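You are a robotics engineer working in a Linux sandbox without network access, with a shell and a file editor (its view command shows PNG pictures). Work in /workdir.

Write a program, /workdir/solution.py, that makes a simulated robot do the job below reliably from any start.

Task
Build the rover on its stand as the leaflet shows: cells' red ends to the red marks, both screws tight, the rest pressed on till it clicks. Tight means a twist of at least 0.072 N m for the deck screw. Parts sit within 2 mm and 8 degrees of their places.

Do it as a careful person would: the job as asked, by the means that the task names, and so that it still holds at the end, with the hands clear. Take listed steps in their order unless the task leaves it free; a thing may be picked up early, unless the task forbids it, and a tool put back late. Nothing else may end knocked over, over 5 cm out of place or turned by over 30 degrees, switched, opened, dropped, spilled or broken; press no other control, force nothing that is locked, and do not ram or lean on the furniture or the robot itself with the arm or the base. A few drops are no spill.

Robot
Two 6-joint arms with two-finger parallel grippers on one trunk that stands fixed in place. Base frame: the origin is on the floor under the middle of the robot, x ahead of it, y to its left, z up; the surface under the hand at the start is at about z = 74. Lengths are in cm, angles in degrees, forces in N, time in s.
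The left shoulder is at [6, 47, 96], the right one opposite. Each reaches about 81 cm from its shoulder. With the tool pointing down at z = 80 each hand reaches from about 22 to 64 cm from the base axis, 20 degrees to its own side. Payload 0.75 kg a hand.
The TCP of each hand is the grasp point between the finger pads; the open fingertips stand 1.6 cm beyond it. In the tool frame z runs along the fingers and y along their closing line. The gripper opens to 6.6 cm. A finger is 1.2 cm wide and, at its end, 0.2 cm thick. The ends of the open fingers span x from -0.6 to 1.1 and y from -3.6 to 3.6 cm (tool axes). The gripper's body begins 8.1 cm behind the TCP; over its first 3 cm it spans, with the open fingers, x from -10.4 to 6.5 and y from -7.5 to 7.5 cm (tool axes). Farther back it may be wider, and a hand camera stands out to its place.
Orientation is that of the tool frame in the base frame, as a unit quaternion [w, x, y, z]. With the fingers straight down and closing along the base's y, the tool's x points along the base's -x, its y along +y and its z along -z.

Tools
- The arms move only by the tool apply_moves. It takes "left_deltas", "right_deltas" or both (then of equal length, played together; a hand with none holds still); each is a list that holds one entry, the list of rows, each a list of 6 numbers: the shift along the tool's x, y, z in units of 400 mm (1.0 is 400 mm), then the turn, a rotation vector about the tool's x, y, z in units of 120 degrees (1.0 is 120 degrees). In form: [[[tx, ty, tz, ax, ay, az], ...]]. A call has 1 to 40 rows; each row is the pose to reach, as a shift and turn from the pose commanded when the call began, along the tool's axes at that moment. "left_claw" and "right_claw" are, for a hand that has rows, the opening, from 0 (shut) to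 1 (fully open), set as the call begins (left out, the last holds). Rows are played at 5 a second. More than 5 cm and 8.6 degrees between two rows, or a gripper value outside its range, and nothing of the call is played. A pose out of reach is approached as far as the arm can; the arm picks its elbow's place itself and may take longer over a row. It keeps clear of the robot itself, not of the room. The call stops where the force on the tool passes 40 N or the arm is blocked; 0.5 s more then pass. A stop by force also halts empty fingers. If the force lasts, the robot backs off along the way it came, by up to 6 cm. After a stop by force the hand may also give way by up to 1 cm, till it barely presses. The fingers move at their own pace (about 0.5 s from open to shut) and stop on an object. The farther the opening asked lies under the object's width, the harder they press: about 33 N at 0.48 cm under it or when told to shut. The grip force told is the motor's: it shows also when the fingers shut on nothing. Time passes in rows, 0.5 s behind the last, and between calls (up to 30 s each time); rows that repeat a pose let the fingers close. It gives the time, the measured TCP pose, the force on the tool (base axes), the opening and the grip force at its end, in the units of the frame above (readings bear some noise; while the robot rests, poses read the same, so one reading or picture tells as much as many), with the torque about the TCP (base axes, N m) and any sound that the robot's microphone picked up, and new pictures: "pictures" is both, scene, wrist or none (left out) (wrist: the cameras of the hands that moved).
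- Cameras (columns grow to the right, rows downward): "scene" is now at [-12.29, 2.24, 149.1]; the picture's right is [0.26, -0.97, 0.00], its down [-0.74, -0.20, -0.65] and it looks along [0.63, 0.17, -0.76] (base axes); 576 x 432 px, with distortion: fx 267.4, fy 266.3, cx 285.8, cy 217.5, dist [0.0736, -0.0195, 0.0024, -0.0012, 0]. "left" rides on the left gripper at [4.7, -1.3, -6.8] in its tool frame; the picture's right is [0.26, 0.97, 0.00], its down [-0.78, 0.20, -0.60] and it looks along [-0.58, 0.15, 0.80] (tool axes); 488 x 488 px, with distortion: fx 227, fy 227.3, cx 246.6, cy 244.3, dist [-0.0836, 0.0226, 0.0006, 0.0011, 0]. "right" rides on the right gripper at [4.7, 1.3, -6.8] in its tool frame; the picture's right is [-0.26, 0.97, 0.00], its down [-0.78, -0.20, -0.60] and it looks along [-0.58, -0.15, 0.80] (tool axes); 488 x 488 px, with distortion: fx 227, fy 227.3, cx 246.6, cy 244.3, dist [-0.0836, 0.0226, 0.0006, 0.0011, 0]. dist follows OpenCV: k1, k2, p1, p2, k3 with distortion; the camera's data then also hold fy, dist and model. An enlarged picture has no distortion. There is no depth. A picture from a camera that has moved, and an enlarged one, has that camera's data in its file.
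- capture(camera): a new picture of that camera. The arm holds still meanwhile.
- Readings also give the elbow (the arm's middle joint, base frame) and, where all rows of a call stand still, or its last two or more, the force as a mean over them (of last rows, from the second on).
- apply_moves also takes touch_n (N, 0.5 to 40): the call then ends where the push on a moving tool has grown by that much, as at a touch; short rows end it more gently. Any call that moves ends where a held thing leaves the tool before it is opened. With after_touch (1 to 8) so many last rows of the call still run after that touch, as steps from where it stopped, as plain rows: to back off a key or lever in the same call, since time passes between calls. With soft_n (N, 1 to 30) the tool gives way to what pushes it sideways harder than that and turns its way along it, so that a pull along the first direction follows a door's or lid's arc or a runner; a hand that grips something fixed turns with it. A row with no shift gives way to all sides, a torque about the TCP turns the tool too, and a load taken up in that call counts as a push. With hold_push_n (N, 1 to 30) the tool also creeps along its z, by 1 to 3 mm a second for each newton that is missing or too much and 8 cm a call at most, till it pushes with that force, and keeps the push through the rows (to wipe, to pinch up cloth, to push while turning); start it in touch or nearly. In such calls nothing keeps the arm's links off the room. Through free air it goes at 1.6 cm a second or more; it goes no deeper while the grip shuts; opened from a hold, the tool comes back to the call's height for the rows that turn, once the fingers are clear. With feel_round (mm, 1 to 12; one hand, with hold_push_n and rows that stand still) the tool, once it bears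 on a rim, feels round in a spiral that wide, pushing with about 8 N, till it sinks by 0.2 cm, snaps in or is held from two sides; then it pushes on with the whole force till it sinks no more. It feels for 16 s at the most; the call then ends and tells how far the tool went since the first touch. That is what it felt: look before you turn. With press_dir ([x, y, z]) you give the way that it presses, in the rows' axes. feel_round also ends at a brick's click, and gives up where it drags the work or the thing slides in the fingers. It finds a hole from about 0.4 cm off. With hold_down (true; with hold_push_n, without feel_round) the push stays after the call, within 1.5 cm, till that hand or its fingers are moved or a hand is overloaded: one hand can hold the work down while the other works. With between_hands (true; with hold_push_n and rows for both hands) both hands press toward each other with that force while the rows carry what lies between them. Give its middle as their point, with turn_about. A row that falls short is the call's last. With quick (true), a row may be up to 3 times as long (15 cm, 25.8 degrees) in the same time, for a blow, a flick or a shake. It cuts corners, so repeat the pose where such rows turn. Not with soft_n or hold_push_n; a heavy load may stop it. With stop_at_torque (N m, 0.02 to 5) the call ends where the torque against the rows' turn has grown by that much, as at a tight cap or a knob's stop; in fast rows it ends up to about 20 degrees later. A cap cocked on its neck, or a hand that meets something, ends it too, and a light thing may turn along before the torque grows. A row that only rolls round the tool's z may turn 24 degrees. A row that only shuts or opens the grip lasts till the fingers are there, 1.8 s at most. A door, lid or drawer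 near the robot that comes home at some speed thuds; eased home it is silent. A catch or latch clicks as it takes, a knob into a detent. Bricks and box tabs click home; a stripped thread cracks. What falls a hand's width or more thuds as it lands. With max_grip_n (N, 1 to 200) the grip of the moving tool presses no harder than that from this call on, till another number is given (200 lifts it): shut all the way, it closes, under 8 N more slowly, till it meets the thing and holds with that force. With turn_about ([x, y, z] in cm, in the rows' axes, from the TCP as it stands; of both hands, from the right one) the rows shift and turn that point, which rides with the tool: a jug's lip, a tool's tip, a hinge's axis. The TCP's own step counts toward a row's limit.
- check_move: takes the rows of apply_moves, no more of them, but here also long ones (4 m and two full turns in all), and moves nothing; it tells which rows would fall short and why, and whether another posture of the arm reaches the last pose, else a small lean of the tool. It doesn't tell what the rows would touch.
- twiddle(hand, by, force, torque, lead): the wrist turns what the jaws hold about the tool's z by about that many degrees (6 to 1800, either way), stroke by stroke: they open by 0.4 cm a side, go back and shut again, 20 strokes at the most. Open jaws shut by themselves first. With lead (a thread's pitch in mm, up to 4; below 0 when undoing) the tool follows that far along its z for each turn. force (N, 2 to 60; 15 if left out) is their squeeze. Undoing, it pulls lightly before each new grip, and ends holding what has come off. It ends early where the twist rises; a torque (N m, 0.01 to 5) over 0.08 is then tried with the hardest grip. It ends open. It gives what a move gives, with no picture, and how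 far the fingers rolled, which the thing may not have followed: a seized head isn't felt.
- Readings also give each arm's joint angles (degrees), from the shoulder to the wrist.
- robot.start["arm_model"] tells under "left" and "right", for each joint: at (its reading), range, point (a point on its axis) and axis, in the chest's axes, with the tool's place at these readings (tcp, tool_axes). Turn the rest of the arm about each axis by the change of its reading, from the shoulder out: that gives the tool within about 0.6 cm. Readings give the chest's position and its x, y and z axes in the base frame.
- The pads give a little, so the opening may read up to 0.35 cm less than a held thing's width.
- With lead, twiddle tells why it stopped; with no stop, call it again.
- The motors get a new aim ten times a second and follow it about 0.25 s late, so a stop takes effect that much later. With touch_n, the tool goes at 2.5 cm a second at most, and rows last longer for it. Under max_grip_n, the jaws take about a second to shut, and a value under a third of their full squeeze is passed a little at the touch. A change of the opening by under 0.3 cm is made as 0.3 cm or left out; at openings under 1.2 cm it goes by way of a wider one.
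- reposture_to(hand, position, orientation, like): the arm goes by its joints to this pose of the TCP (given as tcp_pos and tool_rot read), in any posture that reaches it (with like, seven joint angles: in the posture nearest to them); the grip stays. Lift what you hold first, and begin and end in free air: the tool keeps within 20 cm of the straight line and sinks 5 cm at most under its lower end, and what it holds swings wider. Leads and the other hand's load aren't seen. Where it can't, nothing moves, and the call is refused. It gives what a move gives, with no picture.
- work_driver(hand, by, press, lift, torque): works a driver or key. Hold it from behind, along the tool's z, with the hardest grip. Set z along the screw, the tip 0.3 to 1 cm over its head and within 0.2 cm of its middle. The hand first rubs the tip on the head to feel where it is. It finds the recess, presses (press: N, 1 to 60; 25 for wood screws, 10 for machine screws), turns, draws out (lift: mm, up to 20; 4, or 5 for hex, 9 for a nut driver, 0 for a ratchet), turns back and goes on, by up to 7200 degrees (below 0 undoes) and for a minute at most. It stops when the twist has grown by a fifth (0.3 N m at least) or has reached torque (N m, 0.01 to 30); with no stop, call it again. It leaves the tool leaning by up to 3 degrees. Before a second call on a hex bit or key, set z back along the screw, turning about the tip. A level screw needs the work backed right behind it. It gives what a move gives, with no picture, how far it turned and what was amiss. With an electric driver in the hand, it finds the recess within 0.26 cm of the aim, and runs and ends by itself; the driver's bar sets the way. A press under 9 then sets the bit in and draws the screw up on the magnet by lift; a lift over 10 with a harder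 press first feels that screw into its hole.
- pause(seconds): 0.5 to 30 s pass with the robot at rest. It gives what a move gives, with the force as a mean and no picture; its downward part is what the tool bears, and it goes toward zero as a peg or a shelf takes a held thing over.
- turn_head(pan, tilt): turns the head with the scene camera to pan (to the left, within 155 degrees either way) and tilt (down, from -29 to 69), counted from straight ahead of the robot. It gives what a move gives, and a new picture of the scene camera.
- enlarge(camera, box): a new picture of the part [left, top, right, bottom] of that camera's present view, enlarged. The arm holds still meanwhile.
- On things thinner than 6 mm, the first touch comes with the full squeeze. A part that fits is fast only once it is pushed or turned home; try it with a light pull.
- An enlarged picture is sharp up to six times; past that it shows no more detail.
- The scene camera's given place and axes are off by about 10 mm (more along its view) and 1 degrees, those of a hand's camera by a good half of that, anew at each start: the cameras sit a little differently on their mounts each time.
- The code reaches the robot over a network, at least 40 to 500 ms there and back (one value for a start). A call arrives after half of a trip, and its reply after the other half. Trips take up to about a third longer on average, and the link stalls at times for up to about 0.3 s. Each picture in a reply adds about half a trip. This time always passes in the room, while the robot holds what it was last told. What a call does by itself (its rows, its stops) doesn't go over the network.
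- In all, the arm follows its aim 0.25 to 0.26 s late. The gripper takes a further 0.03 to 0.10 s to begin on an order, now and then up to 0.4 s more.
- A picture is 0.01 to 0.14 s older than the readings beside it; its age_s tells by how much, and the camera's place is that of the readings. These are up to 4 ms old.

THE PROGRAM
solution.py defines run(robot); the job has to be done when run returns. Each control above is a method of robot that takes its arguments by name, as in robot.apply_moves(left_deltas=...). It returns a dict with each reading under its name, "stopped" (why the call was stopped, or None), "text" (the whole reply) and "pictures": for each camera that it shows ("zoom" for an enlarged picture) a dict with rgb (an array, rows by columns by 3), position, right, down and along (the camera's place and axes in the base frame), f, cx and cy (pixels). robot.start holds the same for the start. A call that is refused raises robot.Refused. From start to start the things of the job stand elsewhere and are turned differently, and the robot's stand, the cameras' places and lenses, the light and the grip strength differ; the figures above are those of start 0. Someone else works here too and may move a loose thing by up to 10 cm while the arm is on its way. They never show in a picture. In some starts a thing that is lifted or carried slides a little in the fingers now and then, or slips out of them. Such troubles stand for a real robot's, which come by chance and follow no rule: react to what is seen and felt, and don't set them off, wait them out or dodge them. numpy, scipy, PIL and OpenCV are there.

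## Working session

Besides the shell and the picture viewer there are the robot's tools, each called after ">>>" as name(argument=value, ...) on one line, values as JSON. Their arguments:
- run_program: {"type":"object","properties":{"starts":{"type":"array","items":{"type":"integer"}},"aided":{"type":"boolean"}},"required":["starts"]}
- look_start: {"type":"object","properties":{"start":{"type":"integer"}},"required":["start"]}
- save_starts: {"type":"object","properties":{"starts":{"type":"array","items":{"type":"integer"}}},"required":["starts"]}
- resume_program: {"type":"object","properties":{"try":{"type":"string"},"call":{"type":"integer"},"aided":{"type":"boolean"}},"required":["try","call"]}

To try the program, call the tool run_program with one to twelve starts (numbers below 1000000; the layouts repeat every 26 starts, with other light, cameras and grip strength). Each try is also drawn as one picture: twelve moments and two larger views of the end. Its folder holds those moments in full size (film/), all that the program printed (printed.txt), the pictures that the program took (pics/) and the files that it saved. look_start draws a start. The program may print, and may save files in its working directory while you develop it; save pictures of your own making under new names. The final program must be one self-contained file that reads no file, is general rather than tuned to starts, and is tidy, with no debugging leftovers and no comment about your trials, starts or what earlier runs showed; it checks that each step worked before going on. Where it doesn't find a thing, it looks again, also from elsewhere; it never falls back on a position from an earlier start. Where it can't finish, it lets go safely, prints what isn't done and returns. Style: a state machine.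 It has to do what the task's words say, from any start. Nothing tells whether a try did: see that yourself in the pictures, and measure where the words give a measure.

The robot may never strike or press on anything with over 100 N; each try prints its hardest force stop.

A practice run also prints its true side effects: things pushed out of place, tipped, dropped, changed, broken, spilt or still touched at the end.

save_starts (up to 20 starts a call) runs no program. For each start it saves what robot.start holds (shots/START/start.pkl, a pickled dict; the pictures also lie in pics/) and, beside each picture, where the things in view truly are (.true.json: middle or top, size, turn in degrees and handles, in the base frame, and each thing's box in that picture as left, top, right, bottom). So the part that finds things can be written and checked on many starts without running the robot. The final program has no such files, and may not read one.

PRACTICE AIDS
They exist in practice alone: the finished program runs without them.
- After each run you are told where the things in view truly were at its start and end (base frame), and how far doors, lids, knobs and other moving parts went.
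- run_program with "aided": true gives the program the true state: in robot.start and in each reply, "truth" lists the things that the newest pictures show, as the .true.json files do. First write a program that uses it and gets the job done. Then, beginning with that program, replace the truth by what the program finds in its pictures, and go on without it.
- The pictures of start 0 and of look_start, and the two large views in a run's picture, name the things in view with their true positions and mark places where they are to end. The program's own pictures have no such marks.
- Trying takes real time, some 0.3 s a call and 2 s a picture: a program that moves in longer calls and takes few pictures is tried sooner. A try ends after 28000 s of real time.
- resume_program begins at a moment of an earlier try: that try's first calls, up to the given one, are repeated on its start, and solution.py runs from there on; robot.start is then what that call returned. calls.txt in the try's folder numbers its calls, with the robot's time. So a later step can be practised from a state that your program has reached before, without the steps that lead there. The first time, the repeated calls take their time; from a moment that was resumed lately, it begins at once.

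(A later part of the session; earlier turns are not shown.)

```bash
cd /workdir && cat src/f_bench.py
```

```text
# ---------------------------------------------------------------- the bench

class Thing:
    def __init__(self, kind, t, shape=None, margin=0.0):
        self.kind, self.pose, self.shape, self.margin = kind, t, shape or SHAPES[kind], margin
        self.inspected, self.perched, self.vetted, self.shifts = False, False, False, 0

    @property
    def centre(self):
        return apply(self.pose, self.shape.centre)

    @property
    def points(self):
        return apply(self.pose, self.shape.hull)


class Spheres:
    """A shape that is made of spheres, to keep clear of."""

    def __init__(self, centres, radii):
        self.centres, self.radii = centres, radii
        self.points = np.vstack([centres - radii[:, None], centres + radii[:, None]])

    def distance(self, points):
        return (cdist(points, self.centres) - self.radii).min(1)


def obstacles(arm, joints, opening=None):
    """An arm and its load at some joints, as things for the other arm to keep clear of."""
    centres, radii = arm.spheres(joints, opening, False)
    load = [Thing(arm.load.kind, arm.tips(joints) @ arm.held(), margin=0.5)] if arm.load else []
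    return [Thing("arm", np.eye(4), Spheres(centres, radii + 0.7))] + load


def drawn(things):
    return [(thing.shape, thing.pose) for thing in things]


def gaps(things, centres, radii=0.0, most=3.0):
    """How far spheres (..., 3) are from the nearest of the things."""
    flat, radii = centres.reshape(-1, 3), np.broadcast_to(radii, centres.shape[:-1]).ravel()
    out = np.full(len(flat), most)
    for thing in things:
        points = apply(thing.pose, thing.shape.points)
        near = np.arange(len(flat))
        for axis, low, high in zip(range(3), points.min(0), points.max(0)):
            near = near[abs(flat[near, axis] - (low + high) / 2) - thing.margin < (high - low) / 2 + radii[near] + out[near]]
        if len(near):
            distances = thing.shape.distance(apply(inv(thing.pose), flat[near]))
            out[near] = np.minimum(out[near], distances - radii[near] - thing.margin)
    return out.reshape(centres.shape[:-1])


def sweep(hand, start, goal):
    """The joints on a way between two postures: straight for the tool if the arm can do that."""
    joints = np.linspace(start, goal, int(abs(goal - start) @ [0.6, 0.6, 0.4, 0.25, 0.25, 0.15]) + 3)
    tools = forward(hand, joints)
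    tools[:, :3, 3] = np.linspace(tools[0, :3, 3], tools[-1, :3, 3], len(tools))
    straight = inverse(hand, tools)
    least = min(0, joint_margin(start), joint_margin(goal)) - 0.01
    return straight if joint_margin(straight).min() > least and abs(np.diff(straight, axis=0)).max() < 6 else joints


GRIP_DOUBTS, SLID_DOUBTS = np.array([(0.15, 0.04, 0.15, 1.5, 4, 1.5), (0.6, 0.04, 0.6, 3, 18, 3)])
ASKEW = 1.5  # degrees


class Bench:
    """What is known about the things on the bench, and how the arms get round them."""

    def __init__(self, robot):
        self.robot, self.scene, self.eye = robot, Camera(robot, "scene"), None
        self.arms = [Arm(robot, hand) for hand in HANDS]
        self.arms[1].partner, self.arms[0].partner = self.arms
        self.fixtures = self.body()
        self.loose, self.fitted, self.built, self.outline, self.holder, self.driver = [], [], None, None, None, None
        self.random, self.calibrated, self.askew = np.random.default_rng(0), False, None

    @property
    def rover(self):
        return self.fitted[0].pose

    def body(self):
        """The robot's own trunk, where the arms' bases have turned out to be."""
        bases = [arm.base(arm.state) for arm in self.arms]
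        return [Thing("platform", shift(*np.mean([base[:3, 3] for base in bases], 0)), margin=3.2)] + [
            Thing("turret", base @ shift(*SHOULDER[hand]), margin=2.2) for base, hand in zip(bases, HANDS)]

    def hiding(self, arm):
        """What of the arms may hide things from a hand's camera."""
        return arm.hiding() + ([] if arm.partner.parked else arm.partner.hiding())

    def things(self, without=()):
        return [thing for thing in self.fixtures + self.fitted + self.loose if thing not in without]

    def inside(self, places):
        """How far places lie within the part of the table on which the job is laid out."""
        return -(places[..., :2] @ self.outline[:, :2].T + self.outline[:, 2]).max(-1)

    @staticmethod
    def allowed(places):
        return (places[:, 0] > 17) & (places[:, 0] < 80) & (abs(places[:, 1]) < 70)

    def overview(self):
        """One large view of the bench, put together from enlarged pictures of the scene camera."""
        focal, centre, image = 1200.0, np.array([1020.0, 620.0]), np.zeros((1000, 2040, 3), np.float32)

        def spread_out(picture, slopes):
            source = np.float32(slopes * picture["f"] + [picture["cx"] - 0.5, picture["cy"] - 0.5])
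            return cv2.remap(picture["rgb"], source, None, cv2.INTER_CUBIC, borderMode=cv2.BORDER_REPLICATE)

        whole = self.scene.enlarged((np.array([(0, 0), (2040, 1000)]) - centre) / focal)
        for left, top in itertools.product(range(0, 2040, 510), range(0, 1000, 334)):
            tile = image[top:top + 334, left:left + 510]
            slopes = (np.dstack(np.meshgrid(*map(np.arange, tile.shape[1::-1]))) + [left, top] - centre) / focal
            picture = self.scene.enlarged(np.array([slopes[y, x] - 0.02 * np.array([2 * x + 1, 2 * y + 1])
                                                    for x in (0, -1) for y in (0, -1)]))
            tile[:] = spread_out(picture, slopes)
            tile *= np.median((spread_out(whole, slopes[::4, ::4]).sum(2) + 1.0) / (tile[::4, ::4].sum(2) + 1))
        view = View(image, focal, centre, camera_pose(picture) if self.eye is None else self.eye)
        (left, top), (right, bottom) = view.pixels([(62, 30, TABLE_TOP), (32, -15, TABLE_TOP)]).astype(int)
        middle = image[top:bottom, left:right]
        self.scene.tint = table_tint(middle)
        view.image = image * np.float32(balanced(middle, self.scene.tint).mean((0, 1)) / middle.mean((0, 1)))
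        return view

    def best_of(self, view, kind, guess_lists, reach, spread, least):
        fits = [locate(view, SHAPES[kind], guesses, reach, spread, drawn(self.things())) for guesses in guess_lists]
        best = max(filter(None, fits), key=lambda fit: fit.score, default=None)
        if not best or best.score < least:
            raise Trouble(f"the {kind} is not in sight")
        return best.pose

    def find_station(self, view):
        """Finds the chassis, levels the view by it, and finds the things that stay where they are."""
        del self.fixtures[3:], self.fitted[:]
        height = TABLE_TOP + PLATE_HEIGHT
        places = seeds(view, "teal", 9, height, drawn(self.things()), self.allowed, 4)
        seen = self.best_of(view, "chassis", [
            [shift(*place + (view.eye[:3, 3] - place) * nearer) @ spin(0, 0, yaw) for yaw in range(-110, -69, 5)
             for nearer in (-0.03, 0, 0.03)] for place in places], 5, (3, 3, 3, 1, 1, 3), 0.6)
        place = view.ground(view.pixels(seen[None, :3, 3]), height)[0]
        rover = shift(*place) @ spin(0, 0, rotvec(seen)[2])
        self.eye = view.eye = rover @ inv(seen) @ view.eye
        self.add_to_rover(Thing("chassis", rover))
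        self.fixtures.append(Thing("stand", rover))
        self.fixtures.append(Thing("leaflet", self.best_of(view, "leaflet", [
            [rover @ shift(x, y, -PLATE_HEIGHT) @ spin(0, 0, yaw) for yaw in range(-28, 29, 4)]
            for x in (-9, 0, 9) for y in (19, 28)], 7, (3, 3, 0.3, 0.5, 0.5, 3), 0.1)))
        places = seeds(view, "red", 7, TABLE_TOP + 18, drawn(self.things()), lambda p: p[:, 0] < 80, 3)
        holder = self.best_of(view, "driver in holder", [yawed("holder", [np.eye(4)], place, 8) for place in places],
                              4, (3, 3, 0.3, 0.5, 0.5, 10), 0.5)
        self.holder, self.driver = Thing("holder", holder), Thing("driver", holder @ IN_HOLDER)
        self.fixtures += [self.holder, self.driver]

    def candidates(self, view, kind, count, rests, least, hiding=()):
        """Up to so many parts of a kind that a view shows and that are not known yet, the likeliest first."""
        small = kind == "screw"
        solid_things = [thing for thing in self.things() if thing.kind != "lump" or small]
        fits, found = [], []

        def allowed(places):
            return self.allowed(places) & (gaps(solid_things, places) > (0.9 if small else -9))

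        for fit in search(view, kind, rests, drawn(self.things()) + list(hiding), allowed, count + 14):
            part = Thing(kind, laid(kind, fit.pose))
            seen = view.pixels(apply(fit.pose, part.shape.centre[None]))
            part.pose[:3, 3] += view.ground(seen, part.centre[2])[0] - part.centre
            if fit.score > least and gaps(solid_things, part.points).min() > (0.5 if small else -0.5):
                fits.append((fit.score, part))
                found = []
                for score, other in sorted(fits, key=lambda pair: -pair[0]):
                    if all(norm(other.centre - rival.centre) > 1 for _, rival in found):
                        found.append((score, other))
                if not small and sum(score > 0.8 for score, _ in found) >= count:
                    break
        return [part for _, part in found[:count]]

    def perched_candidates(self, view, kind, hiding):
        """Parts of a kind that a view shows lying anyhow, on the table or on other things, the likeliest first."""
        shape, things, eye = SHAPES[kind], self.things(), view.eye[:3, 3]
        others, found, leaflet = drawn(things) + hiding, [], [thing for thing in things if thing.kind == "leaflet"]
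        flat = np.array(yawed(kind, RESTS[kind], (0, 0), 5))[:, :3, :3]
        tipped = Rotation.from_rotvec(self.random.normal(0, 0.25, (400, 3))).as_matrix() @ self.random.choice(flat, 400)
        turns = np.vstack([tipped, Rotation.random(300, self.random).as_matrix()])
        outlines = (shape.hull - shape.centre) @ np.swapaxes(turns, 1, 2)
        for place in seeds(view, LOOKS[kind][0], patch_size(shape), TABLE_TOP, others, self.allowed, 3, True):
            centres = place + np.arange(0, 14, 0.3)[:, None] * unit(eye - place)
            points = centres[:, None, None] + outlines[:, ::2]
            sunk = np.minimum(gaps(things, points, most=0.1), points[..., 2] - TABLE_TOP).min(2) < -0.15
            lowest = np.minimum(len(centres) - sunk[::-1].argmax(0), len(centres) - 1) * sunk.any(0)
            guesses = [pose(rot, centres[k] - rot @ shape.centre) for rot, k in zip(turns, lowest)]
            fit = locate(view, shape, guesses, 0.3 + 0.6 * shape.radius, (2, 2, 1, 15, 15, 15), others, 12)
            if fit and fit.score > 0.5 and fit.share > 0.3 and gaps(leaflet, apply(fit.pose, shape.centre)) > 1.5:
                found.append((fit.score, Thing(kind, fit.pose)))
                found[-1][1].perched = True
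        return [part for _, part in sorted(found, key=lambda pair: -pair[0])]

    def missing(self, kind):
        return KIT[kind] - sum(thing.kind == kind for thing in self.things() + [arm.load for arm in self.arms if arm.load])

    def survey(self, view):
        """Finds the loose parts afresh."""
        self.loose = []
        self.fixtures = [thing for thing in self.fixtures if thing.kind != "lump"]
        for rests, least in ((USUAL_RESTS, 0.6), (RESTS, 0.52)):
            for kind in KIT:
                if kind == "bumper" and rests is USUAL_RESTS:
                    self.fixtures += [Thing("lump", np.eye(4), shape, -0.2)
                                      for shape in lumps(view, drawn(self.things()), self.allowed)]
                if self.missing(kind) > 0:
                    self.loose += self.candidates(view, kind, self.missing(kind), rests[kind], least)
        if self.outline is None:
            self.outline = ConvexHull(np.vstack([thing.points[:, :2] for thing in self.things()[3:]])).equations

    def room(self, arm, joints, opening=None, without=()):
        """The least distance of an arm, at joints (..., 6), from the table, the things and the other arm."""
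        other, (centres, radii) = arm.partner, arm.spheres(joints, opening)
        things = self.things(without) + ([] if other.parked else obstacles(other, other.joints))
        return np.minimum(gaps(things, centres, radii), centres[..., 2] - radii - TABLE_TOP).min(-1)

    def route(self, arm, goal, opening=None):
        """Paths that lead an arm to a posture, clear of everything; a load is kept low and over the table."""
        ends = np.array([arm.joints, goal])
        end_room, end_places = self.room(arm, ends, opening), arm.tips(ends)[:, :3, 3]

        def spare(joints, wanted):
            away = np.linalg.norm(arm.tips(joints)[:, None, :3, 3] - end_places, axis=2)
            return self.room(arm, joints, opening) - np.minimum(wanted, (end_room - 0.15 + 0.15 * away).min(1))

        lifted = [arm.solve(shift(0, 0, up) @ tips) for tips in arm.tips(ends) for up in (2, 5, 10)]
        leaning = [q - (0, lean, 0, 0, 0, 0) for q in np.linspace(*ends, 5) for lean in (3, 7, 13, 21, 32)]
        stray = ends[0] + self.random.random((60, 6)) * (goal - ends[0]) + self.random.normal(
            (0, -12, 0, 0, 0, 0), (10, 12, 15, 25, 20, 25), (60, 6))
        ways = np.vstack([lifted, leaning, stray])
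        ways = ways[joint_margin(ways) > 2]
        for wanted in (2.0, 1.0, 0.3):
            nodes = np.vstack([ends, ways[spare(ways, wanted) > 0]])
            places = arm.tips(nodes)[:, :3, 3]
            costs = np.linalg.norm(places[:, None] - places, axis=2) + 0.1 * abs(nodes[:, None] - nodes).sum(2) + 2
            if arm.load:
                costs[:, 2:] += np.maximum(places[2:, 2] - end_places[:, 2].max(), 0) + 20 * (self.inside(places[2:]) < 0)
            queue, reached = [(0.0, 0.0, [0])], {}
            for _ in range(400):
                while queue and queue[0][2][-1] in reached:
                    heapq.heappop(queue)
                if not queue:
                    break
                _, spent, trail = heapq.heappop(queue)
                last = trail[-1]
                path = sweep(arm.hand, nodes[trail[-2]], nodes[last]) if last else None
                if last and spare(path, wanted).min() < 0:
                    continue
                reached[last] = path
                if last == 1:
                    return [reached[k] for k in trail[1:]]
                for k in set(range(len(nodes))) - set(reached):
                    heapq.heappush(queue, (spent + costs[last, k] + costs[k, 1], spent + costs[last, k], trail + [k]))
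        raise Trouble(f"there is no free way for the {arm.hand} arm")

    def go(self, arm, joints, opening=None):
        widest = arm.opening if opening is None else max(opening, arm.opening)
        paths = self.route(arm, joints, widest)
        arm.parked = False
        arm.follow(paths, opening=opening)

    def park(self, arm):
        """Takes an arm out of the way and out of the scene camera's sight."""
        rest = inverse(arm.hand, shift(32, SHOULDER[arm.hand][1] * 50 / 47, 112) @ spin(0, 180, 0))
        if not arm.parked:
            arm.follow(self.route(arm, rest) if self.fitted else [sweep(arm.hand, arm.joints, rest)])
        if not arm.in_step:
            arm.renew_aim()
        arm.parked = True

    def viewpoints(self, arm, point, distances, tilts=(0, 20, 40, 55)):
        """Free postures in which the fingers point at a place from some way off."""
        turns = [spin(0, 0, way) @ spin(0, 180 - tilt, 0) @ spin(0, 0, roll) for tilt in tilts
                 for way in range(0, 360 if tilt else 1, 30) for roll in range(0, 360, 30)]
        joints = arm.solve(np.array([shift(*point) @ t @ shift(0, 0, -d) for t in turns for d in distances]))
        joints = joints[(joint_margin(joints) > 8) & (joints[:, 2] > 30)]
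        return joints[self.room(arm, joints) > 2.5]

    def go_and_face(self, arm, point, distances, like=None):
        """Brings a hand's camera to bear on a point, in a posture like a given one."""
        joints = self.viewpoints(arm, point, distances)
        if not len(joints):
            raise Trouble(f"the {arm.hand} arm can't get a view")
        like = arm.joints if like is None else like
        self.go(arm, joints[(np.linalg.norm(joints - like, axis=1) + 100 * arm.tips(joints)[:, 2, 2]).argmin()])

    def see_fingers(self, arm):
        """Learns how a hand's camera sits from where it shows the fingertips."""
        (shape, tips), eye = arm.fingers()[0], arm.eye()

        def predict(state):
            return eye @ inv(arm.lens(state))

        view = arm.camera.look(eye, apply(tips, shape.points), 0.8)
        fit = locate(view, shape, [tips], 1.0, arm.spread(predict, shape.centre) + np.diag([0.01] * 3 + [0.1] * 3),
                     arm.fingers()[1:])
        if fit and fit.score > 0.6:
            arm.learn(predict, fit.pose, fit.information, shape.centre, (0.03, 0.5))

    def see(self, arm, shape, predict, points, hiding, least, view=None, vet=None):
        """Finds a shape whose pose depends on what is known of an arm, and learns from it. Gives the fit, or None."""
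        expected, size = predict(arm.state), 0.8 if shape is SHAPES["bit"] else shape.radius
        spread = 2 * arm.spread(predict, shape.centre) + np.diag([0.03] * 3 + [0.3] * 3)
        reach = min(2 * np.sqrt(np.trace(spread[:3, :3])), 5)
        view = view or arm.camera.look(arm.eye(), points, min(reach, 3))
        fit = None
        for count, tries in ((6, 3), (24, 8)):
            steps = [np.zeros(6), *self.random.multivariate_normal(np.zeros(6), spread, count)]
            found = locate(view, shape, [nudged(expected, apply(expected, shape.centre), step) for step in steps],
                           reach, spread, hiding, tries, True)
            fit = max(filter(None, (fit, found)), key=lambda some: some.score, default=None)
            if fit and fit.score > (0.68 if shape is self.built else 0.78):
                break
        if vet:
            vet(view, fit)
        if not fit or fit.score < least:
            return None
        sight = np.r_[apply(fit.pose, shape.centre) - view.eye[:3, 3], 0, 0, 0] * 0.025 / size
        noise = np.linalg.inv(fit.information + 1e-4 * np.eye(6)) + np.outer(sight, sight)
        arm.learn(predict, fit.pose, np.linalg.inv(noise), shape.centre, (0.012, 0.08 + 2.5 / size ** 2))
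        return fit

    def see_rover(self, arm, view=None):
        """Learns where an arm is from a view of the rover, unless that turns out to sit askew."""
        eye, rover, hiding = arm.eye(), self.rover, self.hiding(arm) + drawn(self.loose)

        def vet(view, fit):
            if self.calibrated and not (fit and fit.score > 0.56 and angle_between(fit.pose[:3, 2], EZ) < ASKEW):
                guesses = [rover @ spin(x, y, 0) for x, y in itertools.product((0, -3, 3), repeat=2)]
                fit = locate(view, self.built, guesses, 0.8, (0.3, 0.3, 0.4, 4, 4, 1.5), hiding, 4, True)
                if fit and fit.score > 0.6 and fit.share > 0.2 and angle_between(fit.pose[:3, 2], EZ) > ASKEW:
                    self.askew = fit.pose
                    raise Trouble("the rover sits askew on its stand")

        return self.see(arm, self.built, lambda state: eye @ inv(arm.eye(state)) @ rover, apply(rover, self.built.hull),
                        hiding, 0.56, view, vet)

    def see_load(self, arm, view=None, doubts=GRIP_DOUBTS):
        """Learns how the load sits in the fingers."""
        eye, shape = arm.eye(), arm.load.shape
        arm.carry(arm.load, arm.held(), doubts)
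        return self.see(arm, shape, lambda state: eye @ inv(arm.lens(state)) @ arm.held(state),
                        apply(arm.tips() @ arm.held(), shape.hull), arm.fingers() + drawn(self.things()), 0.42, view)

    def see_bit(self, arm):
        """Learns where the tip of the driver is in the fingers."""
        eye, driver = arm.eye(), arm.tips() @ arm.held()
        return self.see(arm, SHAPES["bit"], lambda state: eye @ inv(arm.lens(state)) @ arm.held(state),
                        apply(driver, SHAPES["bit"].hull), arm.fingers() + [(SHAPES["handle"], driver)], 0.7)

    def watch_bit(self, arm, view):
        """Learns where the tip of the driver is from a view of the other hand's camera."""
        hiding = arm.partner.fingers() + [(SHAPES["handle"], arm.tips() @ arm.held())] + drawn(self.things())
        return self.see(arm, SHAPES["bit"], lambda state: arm.tips(None, state) @ arm.held(state), None, hiding, 0.72, view)

    def see_part(self, arm, part, reach):
        """Finds a loose part anew within a reach of where it was; a wide reach allows for any turn. True if it is there."""
        eye, shape, kind = arm.eye(), part.shape, part.kind
        view = arm.camera.look(eye, part.points, reach + 0.4)
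        guesses, slope = [part.pose], 10 if part.perched else 6 if kind in PROPPED else 1.5
        if reach > 1 and not part.perched and part in self.loose:
            guesses += yawed(kind, RESTS[kind], part.centre, 10 if shape.radius > 4 else 15)
        fit = locate(view, shape, guesses, reach, (reach, reach, 0.3 + 0.4 * part.perched, slope, slope, 10),
                     arm.hiding() + drawn(self.things([part])), 6)
        if not fit or fit.score < (0.55 if kind == "screw" else 0.48) or fit.share < 0.25:
            return False
        seen, rest = inv(eye) @ fit.pose, laid(kind, fit.pose)
        part.perched &= path_lengths(np.array([rest, fit.pose]), 0.4, 8)[0] > 1
        if part.perched or kind in PROPPED:
            part.pose = fit.pose
        else:
            doubt = np.diag(np.square([30, 30, 1.0 if kind == "screw" else 0.08, 1.5, 1.5, 90]))
            doubt += np.linalg.inv(fit.information + 1e-4 * np.eye(6))
            arm.learn(lambda state: eye @ inv(arm.eye(state)) @ rest, fit.pose, np.linalg.inv(doubt), shape.centre)
            part.pose = laid(kind, arm.eye() @ seen)
            ray = apply(arm.eye() @ seen, shape.centre) - arm.eye()[:3, 3]
            part.pose[:3, 3] += arm.eye()[:3, 3] + ray * (part.centre[2] - arm.eye()[2, 3]) / ray[2] - part.centre
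        part.inspected = True
        return True

    def add_to_rover(self, part):
        self.fitted.append(part)
        self.built = Shape([piece for thing in self.fitted if thing.kind != "screw"
                            for piece in moved(inv(self.rover) @ thing.pose, SOLIDS[thing.kind])])
```

```bash
cd /workdir && cat src/e_arm.py
```

```text
# ---------------------------------------------------------------- cameras and arms

class Trouble(Exception):
    """A step did not work out."""


def camera_pose(picture):
    return pose(np.c_[picture["right"], picture["down"], picture["along"]], picture["position"])


class Camera:
    def __init__(self, robot, name):
        first = robot.start["pictures"][name]
        self.robot, self.name, self.tint = robot, name, table_tint(first["rgb"])
        self.size, self.focal = np.array(first["rgb"].shape[1::-1]), first["f"]
        self.centre, self.bulge = np.array([first["cx"], first["cy"]]), first.get("dist", (0, 0))

    def enlarged(self, slopes):
        """An enlarged picture that holds the rays (x, y, 1) with these slopes."""
        slopes = np.clip(slopes, -1.3, 1.3)
        r2 = (slopes ** 2).sum(1, keepdims=True)
        pixels = slopes * (1 + self.bulge[0] * r2 + self.bulge[1] * r2 ** 2) * self.focal + self.centre
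        low, high = np.clip(pixels.min(0), 0, self.size), np.clip(pixels.max(0), 0, self.size)
        half = self.size / 2 * np.clip(((high - low) / self.size).max(), 1 / 6, 0.96)
        middle = np.clip((low + high) / 2, half, self.size - half)
        window = [int(round(v)) for v in np.r_[middle - half, middle + half]]
        return self.robot.enlarge(camera=self.name, box=window)["pictures"]["zoom"]

    def look(self, eye, points, margin):
        """A view of points, with a margin (cm) round them."""
        seen = apply(inv(eye), points)
        depth = np.maximum(seen[:, 2:], 0.5)
        picture = self.enlarged(np.vstack([(seen[:, :2] + m) / depth for m in (-margin, margin)]))
        return View(balanced(picture["rgb"], self.tint), picture["f"], (picture["cx"] - 0.5, picture["cy"] - 0.5), eye)


FULL_OPENING = 6.6
TIPS = shift(0.3, 0, 1.7)  # the frame of the fingertips in that of the tool
STIFFNESS = np.radians([185.0, 200, 325, 63, 70, 20])  # N m a degree
HAND_MIDDLE = np.array([0, 0, -10.0])
FAST, SLOW, STIRRING = (4.0, 7.0), (0.5, 2.0), (0.07, 0.7)  # cm and degrees a row

# What is learnt about an arm from pictures: where its base stands, the zeros of its joints, how the camera sits,
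# what is left over at the present place, and how the load sits in the fingers.
BASE, ZEROS, MOUNT, LOCAL, GRIP = (np.arange(6) + 6 * k for k in range(5))
DOUBTS = np.array([(1.3, 1.3, 0.3, 0.3, 0.3, 0.8), (0.7, 0.4, 0.4, 3.5, 1.5, 2.2), (0.35, 0.35, 0.6, 0.5, 0.6, 0.6),
                   (0.025, 0.025, 0.025, 0.08, 0.08, 0.08), (0, 0, 0, 0, 0, 0)])

# How far the motors stop short of their aims: by a bias and a band of friction, both growing with the hand's lever.
BIAS, BIAS_RATE = np.array([(0, 0.13, -0.31, 0, 0, 0), (0, 3.17, 0, 4.6, 2.5, 0)])
BAND, BAND_RATE = np.array([(0.14, 0.33, 0.33, 0.14, 0.15, 0.16), (0, 1.58, 0, 0, 0, 0)])
SCATTER = np.array([0.15, 0.25, 0.3, 0.45, 0.4, 0.45])

# Spheres that cover the hand, in the frame of the fingertips. Those of the fingers, mostly mere points, move with them.
HAND_SPHERES = np.array([(x, y, -10.2, 1.35) for y in np.linspace(-6.8, 6.8, 7)
                         for x in (-2.9 + 0.03 * y * y, 1.5 - 0.013 * y * y)]
                        + [(-1.5, 0, -13.4, 3.3), (-5.6, 0, -13.9, 2.4), (-8.3, 0, -13.3, 2.6), (0, 0, -18, 3.6)]
                        + [(x, y, z, 1.3) for x, z in ((-10.4, -12.1), (-10.6, -13.2), (4.8, -9.7)) for y in (-1.3, 1.3)])
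FINGER_SPHERES = np.array([(x, y, -back, 0) for back in (0, 0.4, 0.9, 1.5, 2.2, 3, 4)
                           for x in np.linspace(-0.5 - 0.365 * back, 0.5 + 0.195 * back, 3 if back < 2 else 4)
                           for y in (0.103 * back, 0.143 + 0.448 * back)]
                          + [(x, y, -back, 1.1) for xs, y, back in (((-1.4, 1.0), 1.6, 5.2), ((-1.8, 1.5), 1.9, 6.6),
                                                                    ((-1.3, 1.1), 1.9, 8.3)) for x in xs])


def hand_spheres(tips, opening):
    """Centres (..., n, 3) and radii of the spheres of a hand at poses (..., 4, 4) of its fingertips."""
    local = np.vstack([HAND_SPHERES, FINGER_SPHERES, FINGER_SPHERES * [1, -1, 1, 1]])
    sides = np.repeat([0, 0.5, -0.5], [len(HAND_SPHERES), len(FINGER_SPHERES), len(FINGER_SPHERES)])
    centres = local[:, :3] + (np.asarray(opening)[..., None] * sides)[..., None] * EY
    return centres @ np.swapaxes(tips[..., :3, :3], -1, -2) + tips[..., None, :3, 3], local[:, 3]


class Arm:
    """One arm. Its joints are the motors' angles; its poses are those of the true fingertips on the bench."""

    def __init__(self, robot, hand):
        self.robot, self.hand, self.camera = robot, hand, Camera(robot, hand)
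        self.state, self.doubt = np.zeros(DOUBTS.size), np.diag(DOUBTS.ravel() ** 2)
        self.bias, self.band, self.weight = BIAS.copy(), BAND.copy(), 0.0
        self.joints, self.load, self.seat, self.in_step, self.parked = None, None, np.eye(4), False, False
        self.shut, self.heard, self.partner = False, "", None
        self.read(robot.start)
        self.aim = self.reading
        self.mount = inv(self.reading @ TIPS) @ camera_pose(robot.start["pictures"][hand])

    def read(self, reply):
        w, x, y, z = reply[self.hand + "_tool_rot"]
        self.reading = pose(Rotation.from_quat([x, y, z, w]).as_matrix(), reply[self.hand + "_tcp_pos"])
        self.opening, self.heard = reply[self.hand + "_gripper_width"], self.heard + str(reply.get("heard") or "")
        self.force = np.array(reply[self.hand + "_wrist_force"])
        rough = np.delete(reply[self.hand + "_joint angles"], 2).astype(float)
        weights = 1 / np.repeat([0.012, 0.06], 3)
        slopes = rates(functools.partial(forward, self.hand), rough, np.zeros(3)) * weights[:, None]
        left_over = step_to(forward(self.hand, rough), self.reading, np.zeros(3)) * weights
        joints = rough + np.linalg.solve(slopes.T @ slopes + np.eye(6) / 0.03 ** 2, slopes.T @ left_over)
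        if self.joints is not None:
            self.forget(np.exp(-norm(joints - self.joints) / 60))
        self.joints = joints

    def forget(self, kept):
        """What was left over at one place holds less at another."""
        fade = np.ones(len(self.state))
        fade[LOCAL] = kept
        self.state = self.state * fade
        self.doubt = self.doubt * np.outer(fade, fade) + np.diag(DOUBTS.ravel() ** 2 * (1 - fade ** 2))

    def shaken(self, point):
        """The work, to which the arm's base is reckoned, may have slid a little about a point."""
        arm = SHOULDER[self.hand] - point
        ways = np.array([(0.1, 0, 0, 0, 0, 0), (0, 0.1, 0, 0, 0, 0), np.r_[np.radians(np.cross(EZ, arm)), EZ] * 0.6])
        self.doubt[np.ix_(BASE, BASE)] += ways.T @ ways

    def carry(self, load, seat=np.eye(4), doubts=np.zeros(6)):
        """Notes what the fingers hold, where, and how well that is known."""
        self.load, self.seat = load, seat
        self.state[GRIP] = self.doubt[GRIP] = self.doubt[:, GRIP] = 0
        self.doubt[GRIP, GRIP] = np.square(doubts)

    def base(self, state):
        return nudged(np.eye(4), SHOULDER[self.hand], state[BASE])

    def tips(self, joints=None, state=None):
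        joints, state = self.joints if joints is None else joints, self.state if state is None else state
        return self.base(state) @ forward(self.hand, joints + state[ZEROS]) @ TIPS @ exp6(state[LOCAL])

    def solve(self, tips):
        """The joints for poses of the fingertips; NaN out of reach."""
        return inverse(self.hand, inv(self.base(self.state)) @ tips @ inv(TIPS @ exp6(self.state[LOCAL]))) - self.state[ZEROS]

    def lens(self, state):
        return self.mount @ exp6(state[MOUNT])

    def eye(self, state=None):
        state = self.state if state is None else state
        return self.tips(None, state) @ self.lens(state)

    def held(self, state=None):
        """The pose of the load in the frame of the fingertips."""
        return nudged(self.seat, np.zeros(3), (self.state if state is None else state)[GRIP])

    def spread(self, predict, point):
        slopes = rates(predict, self.state, point)
        return slopes @ self.doubt @ slopes.T

    def learn(self, predict, seen, information, point, floor=(0.01, 0.1)):
        """Takes in that a pose, which depends on the state, was seen."""
        slopes = rates(predict, self.state, point)
        noise = np.linalg.inv(information + 1e-4 * np.eye(6)) + np.diag(np.repeat(floor, 3) ** 2)
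        gain = np.linalg.solve(slopes @ self.doubt @ slopes.T + noise, slopes @ self.doubt).T
        self.state = self.state + gain @ step_to(predict(self.state), seen, point)
        self.doubt = self.doubt - gain @ slopes @ self.doubt

    def touches(self, predict, point, way, short):
        """Takes in that a point of a pose has met something, though it seemed to be short of it along a way."""
        seen = predict(self.state)
        information = np.zeros((6, 6))
        information[:3, :3] = np.outer(way, way) / 0.04 ** 2
        self.learn(predict, shift(*way * short) @ seen, information, point)

    def fingers(self):
        """The fingers as (shape, pose) pairs."""
        return [(Shape(solids), self.tips()) for solids in finger_solids(self.opening)]

    def hiding(self):
        """The fingers and their load as (shape, pose) pairs."""
        return self.fingers() + ([(self.load.shape, self.tips() @ self.held())] if self.load else [])

    def spheres(self, joints, opening=None, loaded=True):
        """Centres (..., n, 3) and radii of spheres that cover the arm and its load."""
        tips, (elbow, wrist) = self.tips(joints), links(self.hand, joints)[:2]
        centres, radii = hand_spheres(tips, self.opening if opening is None else opening)
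        limbs = [wrist + (elbow - wrist) * share for share in np.linspace(0, 1, 7)]
        limbs += [elbow + (SHOULDER[self.hand] - elbow) * share for share in (0.17, 0.34)]
        load = apply(self.held(), self.load.shape.hull) if self.load and loaded else np.zeros((0, 3))
        load = load @ np.swapaxes(tips[..., :3, :3], -1, -2) + tips[..., None, :3, 3]
        return (np.concatenate([centres, np.stack(limbs, -2), load], -2),
                np.r_[radii, np.full(len(limbs), 4.0), np.zeros(load.shape[-2])])

    def yielding(self, joints, force, point=np.zeros(3)):
        """How far the aims have to lie beyond the joints to give a force at a point of the fingertips' frame."""
        return joint_torques(self.hand, joints, apply(TIPS, point), force) / STIFFNESS

    def aims(self, joints, ways):
        """The aims that bring the motors to these joints as they turn these ways."""
        lever = joint_torques(self.hand, joints, HAND_MIDDLE, EZ)
        return (joints + self.bias + BIAS_RATE * lever + (self.band + BAND_RATE * abs(lever)) * ways
                + self.yielding(joints, self.weight * EZ))

    def note_lags(self, aim, ways, travel):
        """Learns from where the motors came to rest after a move through free air."""
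        miss = aim - self.aims(self.joints, ways)
        if abs(miss).max() > 4:
            self.in_step = False
            raise Trouble(f"the {self.hand} arm did not get where it was sent")
        usual = np.clip(miss, -SCATTER, SCATTER)
        self.bias += (0.8 * (miss - usual) + (0.15 if travel > 5 else 0.3) * usual) * abs(ways)
        self.band = np.clip(self.band + 0.05 * usual * ways, 0.6 * BAND, 1.5 * BAND)

    def play(self, aims, opening=None, **options):
        """Sends tool poses as rows."""
        steps = np.concatenate([self.aim[None], aims])
        parts = np.ceil(path_lengths(steps, 4.9, 8.4) + 1e-6).astype(int)
        aims = np.concatenate([between(a, b, n + 1)[1:] for a, b, n in zip(steps, steps[1:], parts)])
        if opening is not None:
            self.shut = opening == 0
            options[self.hand + "_claw"] = float(np.clip(opening / FULL_OPENING, 0, 1))
        for some in np.array_split(aims, -(-len(aims) // 40)):
            rows = [(log6(inv(self.aim) @ t) / np.repeat([40, 120], 3)).tolist() for t in some]
            reply = self.robot.apply_moves(**{self.hand + "_deltas": [rows]}, **options)
            self.read(reply)
            self.partner.read(reply)
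            self.aim = some[-1]
            if reply["stopped"]:
                self.aim, self.in_step = self.idle_aim(), False
                raise Trouble(f"the {self.hand} arm was stopped: {reply['stopped']}")

    def paced(self, path, pace):
        """Joints for the rows along a path, with a gentle start and end."""
        lengths = np.maximum(path_lengths(forward(self.hand, path), *pace), abs(np.diff(path, axis=0)).max(1) / 10)
        along = np.r_[0, np.cumsum(lengths + 1e-9)]
        marks = along[-1] - np.array([0.5, 0.15, 0])
        if marks[0] > 0.6:
            marks = np.r_[np.linspace(0.4, marks[0], int(np.ceil(marks[0] - 0.4)) + 1)[:-1], marks]
        return np.transpose([np.interp(marks[marks > 0], along, column) for column in path.T])

    def follow(self, paths, pace=FAST, opening=None, free=True, yields=0):
        """Moves along paths of joints, making up for the motors' friction."""
        before = self.joints
        rows = np.vstack([self.paced(path, pace) for path in paths])
        ways = np.tanh(np.diff(np.vstack([before, rows]), axis=0) / 0.004)
        aims = self.aims(np.vstack([before, rows, rows[[-1, -1]]]), np.vstack([0.7 * ways[0], ways, ways[[-1, -1]]]))
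        self.play(forward(self.hand, aims + yields), opening)
        if free:
            steady = ways[-1] * (ways[-3:] * ways[-1] > 0.8).all(0)
            self.note_lags(aims[-1], steady, norm(self.joints - before))

    def line(self, goal, start=None):
        """The joints on the straight way of the fingertips to a pose."""
        start = self.tips() if start is None else start
        path = self.solve(between(start, goal, int(path_lengths(np.array([start, goal]), 0.5, 2)[0]) + 3))
        if joint_margin(path).min() < -2:
            raise Trouble(f"the {self.hand} arm can't reach")
        return path

    def slide(self, goal, pace=SLOW, **options):
        self.follow([self.line(goal)], pace, **options)

    def settle(self, goal, within=(0.06, 0.5)):
        """Brings the fingertips to a pose close by, until the motors read it."""
        for _ in range(4):
            if path_lengths(np.array([self.tips(), goal]), *within)[0] < 1:
                break
            self.slide(goal)

    def push(self, goal, first, last, point, rows=4):
        """With the fingertips held up near a pose, changes the force that a point of their frame gives."""
        joints = self.solve(goal)
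        yields = self.yielding(joints, np.linspace(first, last, rows + 1)[[*range(1, rows + 1), -1]], point)
        self.play(forward(self.hand, self.aims(joints, np.tanh(yields / 0.2)) + yields))

    def stir(self, middle, point, across, twist, force):
        """Moves a point of the fingertips' frame once round an ellipse and twists to and fro, while it gives a force."""
        angles = np.linspace(0, 2 * np.pi, 17)
        steps = np.c_[np.c_[np.cos(angles), np.sin(angles)] @ across, np.outer(np.sin(2 * angles), twist)]
        path = self.solve(np.array([nudged(middle, apply(middle, point), step) for step in steps]))
        self.follow([np.vstack([self.joints, path])], STIRRING, free=False, yields=self.yielding(self.joints, force, point))

    def idle_aim(self):
        return forward(self.hand, self.aims(self.joints, np.zeros(6)))

    def relax(self):
        """Takes back any push."""
        self.play(np.array([self.idle_aim()] * 2))

    def set_opening(self, opening, **options):
        self.play(np.array([self.aim] * 4), opening, **options)

    def renew_aim(self):
        """Gives the arm an aim that is known outright: to stay where it is."""
        self.bias = BIAS.copy()
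        aim = self.idle_aim()
        x, y, z, w = Rotation.from_matrix(aim[:3, :3]).as_quat().tolist()
        self.read(self.robot.reposture_to(hand=self.hand, position=aim[:3, 3].tolist(), orientation=[w, x, y, z],
                                          like=np.insert(self.joints, 2, 0).tolist()))
        self.aim, self.in_step = aim, True
```

```bash
cd /workdir && grep -n -B7 "can't be made out in" runs/041_start0/notes.txt | grep '#' | cut -c1-90 | head -6;  grep -n -B7 "can't be made out in" runs/041_start1/notes.txt | grep '#' | cut -c1-90 | head -6; for s in 0 1 2; do grep -B3 "screw is not in its place" runs/041_start$s/notes.txt | grep '#' | cut -c1-90; done; grep -B5 "rover can't be made" runs/041_start2/notes.txt | grep '#' | cut -c1-90 | head -6; grep -B3 "askew" runs/041_start[02]/notes.txt | grep '#' | cut -c1-130 | head -8; cat dev/o.py
```

```text
281-   #146 screw 0.85 sh0.79 [ 0.03  0.12 -0.44  5.42  5.87  0.93] n7 r0.9 0.6s
282-   #147 screw 0.41 sh0.72 [ 0.19  0.33  0.69 -4.26  2.73 -1.18] n7 r0.9 0.6s
283-   #148 screw 0.41 sh0.72 [ 0.2   0.34  0.69 -4.53  2.48 -0.7 ] n25 r0.9 1.8s
284-   #149 screw 0.18 sh0.93 [  0.69   0.16  -0.64 -21.48   3.25   4.93] n7 r2.6 0.6s
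285-   #150 screw 0.15 sh0.23 [ 0.52  2.65  0.66 44.29 -8.17 -0.97] n25 r2.6 1.2s
289-   #151 screw 0.39 sh0.41 [ 0.15  0.27  1.2   6.31 -4.85 -0.22] n7 r0.9 0.5s
316-   #157 screw 0.11 sh0.97 [ 0.01 -0.12 -0.34 -7.97 -1.36 -0.56] n25 r0.9 1.7s
317-   #158 screw 0.77 sh0.90 [  0.05  -0.23   0.03 -15.34  -1.8    1.19] n7 r2.6 0.7s
318-   #159 screw 0.76 sh0.90 [  0.05  -0.23   0.03 -15.24  -1.79   1.17] n25 r2.6 1.4s
319-   #160 screw 0.13 sh1.00 [-0.47 -0.2  -0.71 -1.41 -0.23  0.11] n7 r0.9 0.5s
320-   #161 screw 0.26 sh0.61 [-0.44 -0.24  0.1  -8.22  1.41  0.26] n25 r0.9 0.9s
321-   #162 screw 0.36 sh0.89 [-0.04  0.16 -0.   16.03  3.42  0.23] n7 r2.6 0.8s
   #177 built 0.73 sh0.05 [-0.03 -0.02  0.01  0.29  0.56  0.9 ] n7 r0.7 0.3s
   #178 screw -1.00 sh0.00 [0. 0. 0. 0. 0. 0.] n1 r0.7 0.0s
   #185 built 0.58 sh0.53 [ 0.02 -0.01 -0.04  0.04  0.07  0.02] n25 r0.7 0.8s
   #186 screw 0.05 sh0.92 [-0.63  0.07  0.68 -3.02 -0.15  0.09] n1 r0.7 0.2s
   #203 built 0.84 sh0.06 [ 0.05 -0.05  0.02 -0.05 -0.07 -0.09] n7 r0.7 0.7s
   #204 screw 0.65 sh0.65 [  0.01  -0.    -0.24 -11.57  -2.5    1.17] n1 r0.7 0.3s
   #228 built 0.46 sh0.11 [ 0.23 -0.15  0.53  0.19 -0.6  -0.2 ] n25 r0.7 0.6s
   #229 built 0.60 sh0.11 [ 0.18 -0.2   0.47  0.61 -6.23 -0.35] n9 r0.8 0.4s
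   #230 built 0.48 sh0.11 [ 0.23 -0.15  0.51  0.13 -0.53 -0.27] n7 r0.7 0.3s
   #231 built 0.48 sh0.11 [ 0.25 -0.14  0.51 -0.31 -0.34 -0.28] n25 r0.7 0.7s
   #232 built 0.59 sh0.10 [ 0.18 -0.18  0.47 -0.34 -6.09 -0.53] n9 r0.8 0.4s
   #355 built 0.50 sh0.12 [ 0.25 -0.13  0.46 -0.2  -0.62  0.1 ] n25 r0.9 0.6s
runs/041_start0/notes.txt-   #185 built 0.71 sh0.80 [-0.05 -0.03  0.18 -0.21 -1.58 -0.46] n7 r0.7 0.4s
runs/041_start0/notes.txt-   #186 built 0.76 sh0.81 [-0.05 -0.03  0.18 -0.22 -1.59 -0.45] n9 r0.8 0.6s
runs/041_start2/notes.txt-   #402 built 0.68 sh0.64 [ 0.23 -0.06  0.17 -0.56 -1.53 -0.35] n7 r1.0 0.3s
runs/041_start2/notes.txt-   #403 built 0.73 sh0.64 [ 0.22 -0.06  0.16 -0.53 -1.88 -0.39] n9 r0.8 0.4s
runs/041_start2/notes.txt-   #404 built 0.72 sh0.66 [ 0.18 -0.06  0.21 -0.44 -1.96 -0.39] n7 r1.1 0.3s
runs/041_start2/notes.txt-   #405 built 0.80 sh0.66 [ 0.18 -0.06  0.21 -0.42 -2.03 -0.38] n9 r0.8 0.3s
runs/041_start2/notes.txt-   #406 built 0.74 sh0.65 [ 0.09 -0.05  0.19 -0.41 -1.9  -0.41] n7 r1.2 0.3s
runs/041_start2/notes.txt-   #407 built 0.82 sh0.65 [ 0.09 -0.05  0.19 -0.4  -1.94 -0.4 ] n9 r0.8 0.4s
# o.py RUN size cols n1 n2 a-b ... : sheet of overlay pictures
import sys,glob,cv2,numpy as np
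d=sorted(glob.glob(f'/workdir/runs/{sys.argv[1]}*'))[0]; size,cols=int(sys.argv[2]),int(sys.argv[3]); ns=[]
for a in sys.argv[4:]:
    p=[int(x) for x in a.split('-')]; ns+=list(range(p[0],p[-1]+1))
ims=[cv2.imread(f'{d}/o/{n:04d}.jpg') for n in ns]; ims=[cv2.resize(i,(size,size),interpolation=cv2.INTER_AREA) for i in ims if i is not None]
ims+=[ims[0]*0]*(-len(ims)%cols); cv2.imwrite('/workdir/v/a.png',np.vstack([np.hstack(ims[k:k+cols]) for k in range(0,len(ims),cols)]))
```

```bash
cd /workdir && python3 - <<'E'
import cv2,numpy as np
L=[(0,146),(0,147),(0,178),(0,186),(1,158),(1,161),(1,186),(2,204),(2,229),(2,405)]
ims=[cv2.resize(cv2.imread(f'runs/041_start{s}/o/{n:04d}.jpg'),(350,350),interpolation=cv2.INTER_AREA) for s,n in L]
cv2.imwrite('v/a.png',np.vstack([np.hstack(ims[:5]),np.hstack(ims[5:])]))
E
```

```text
(no output)
```

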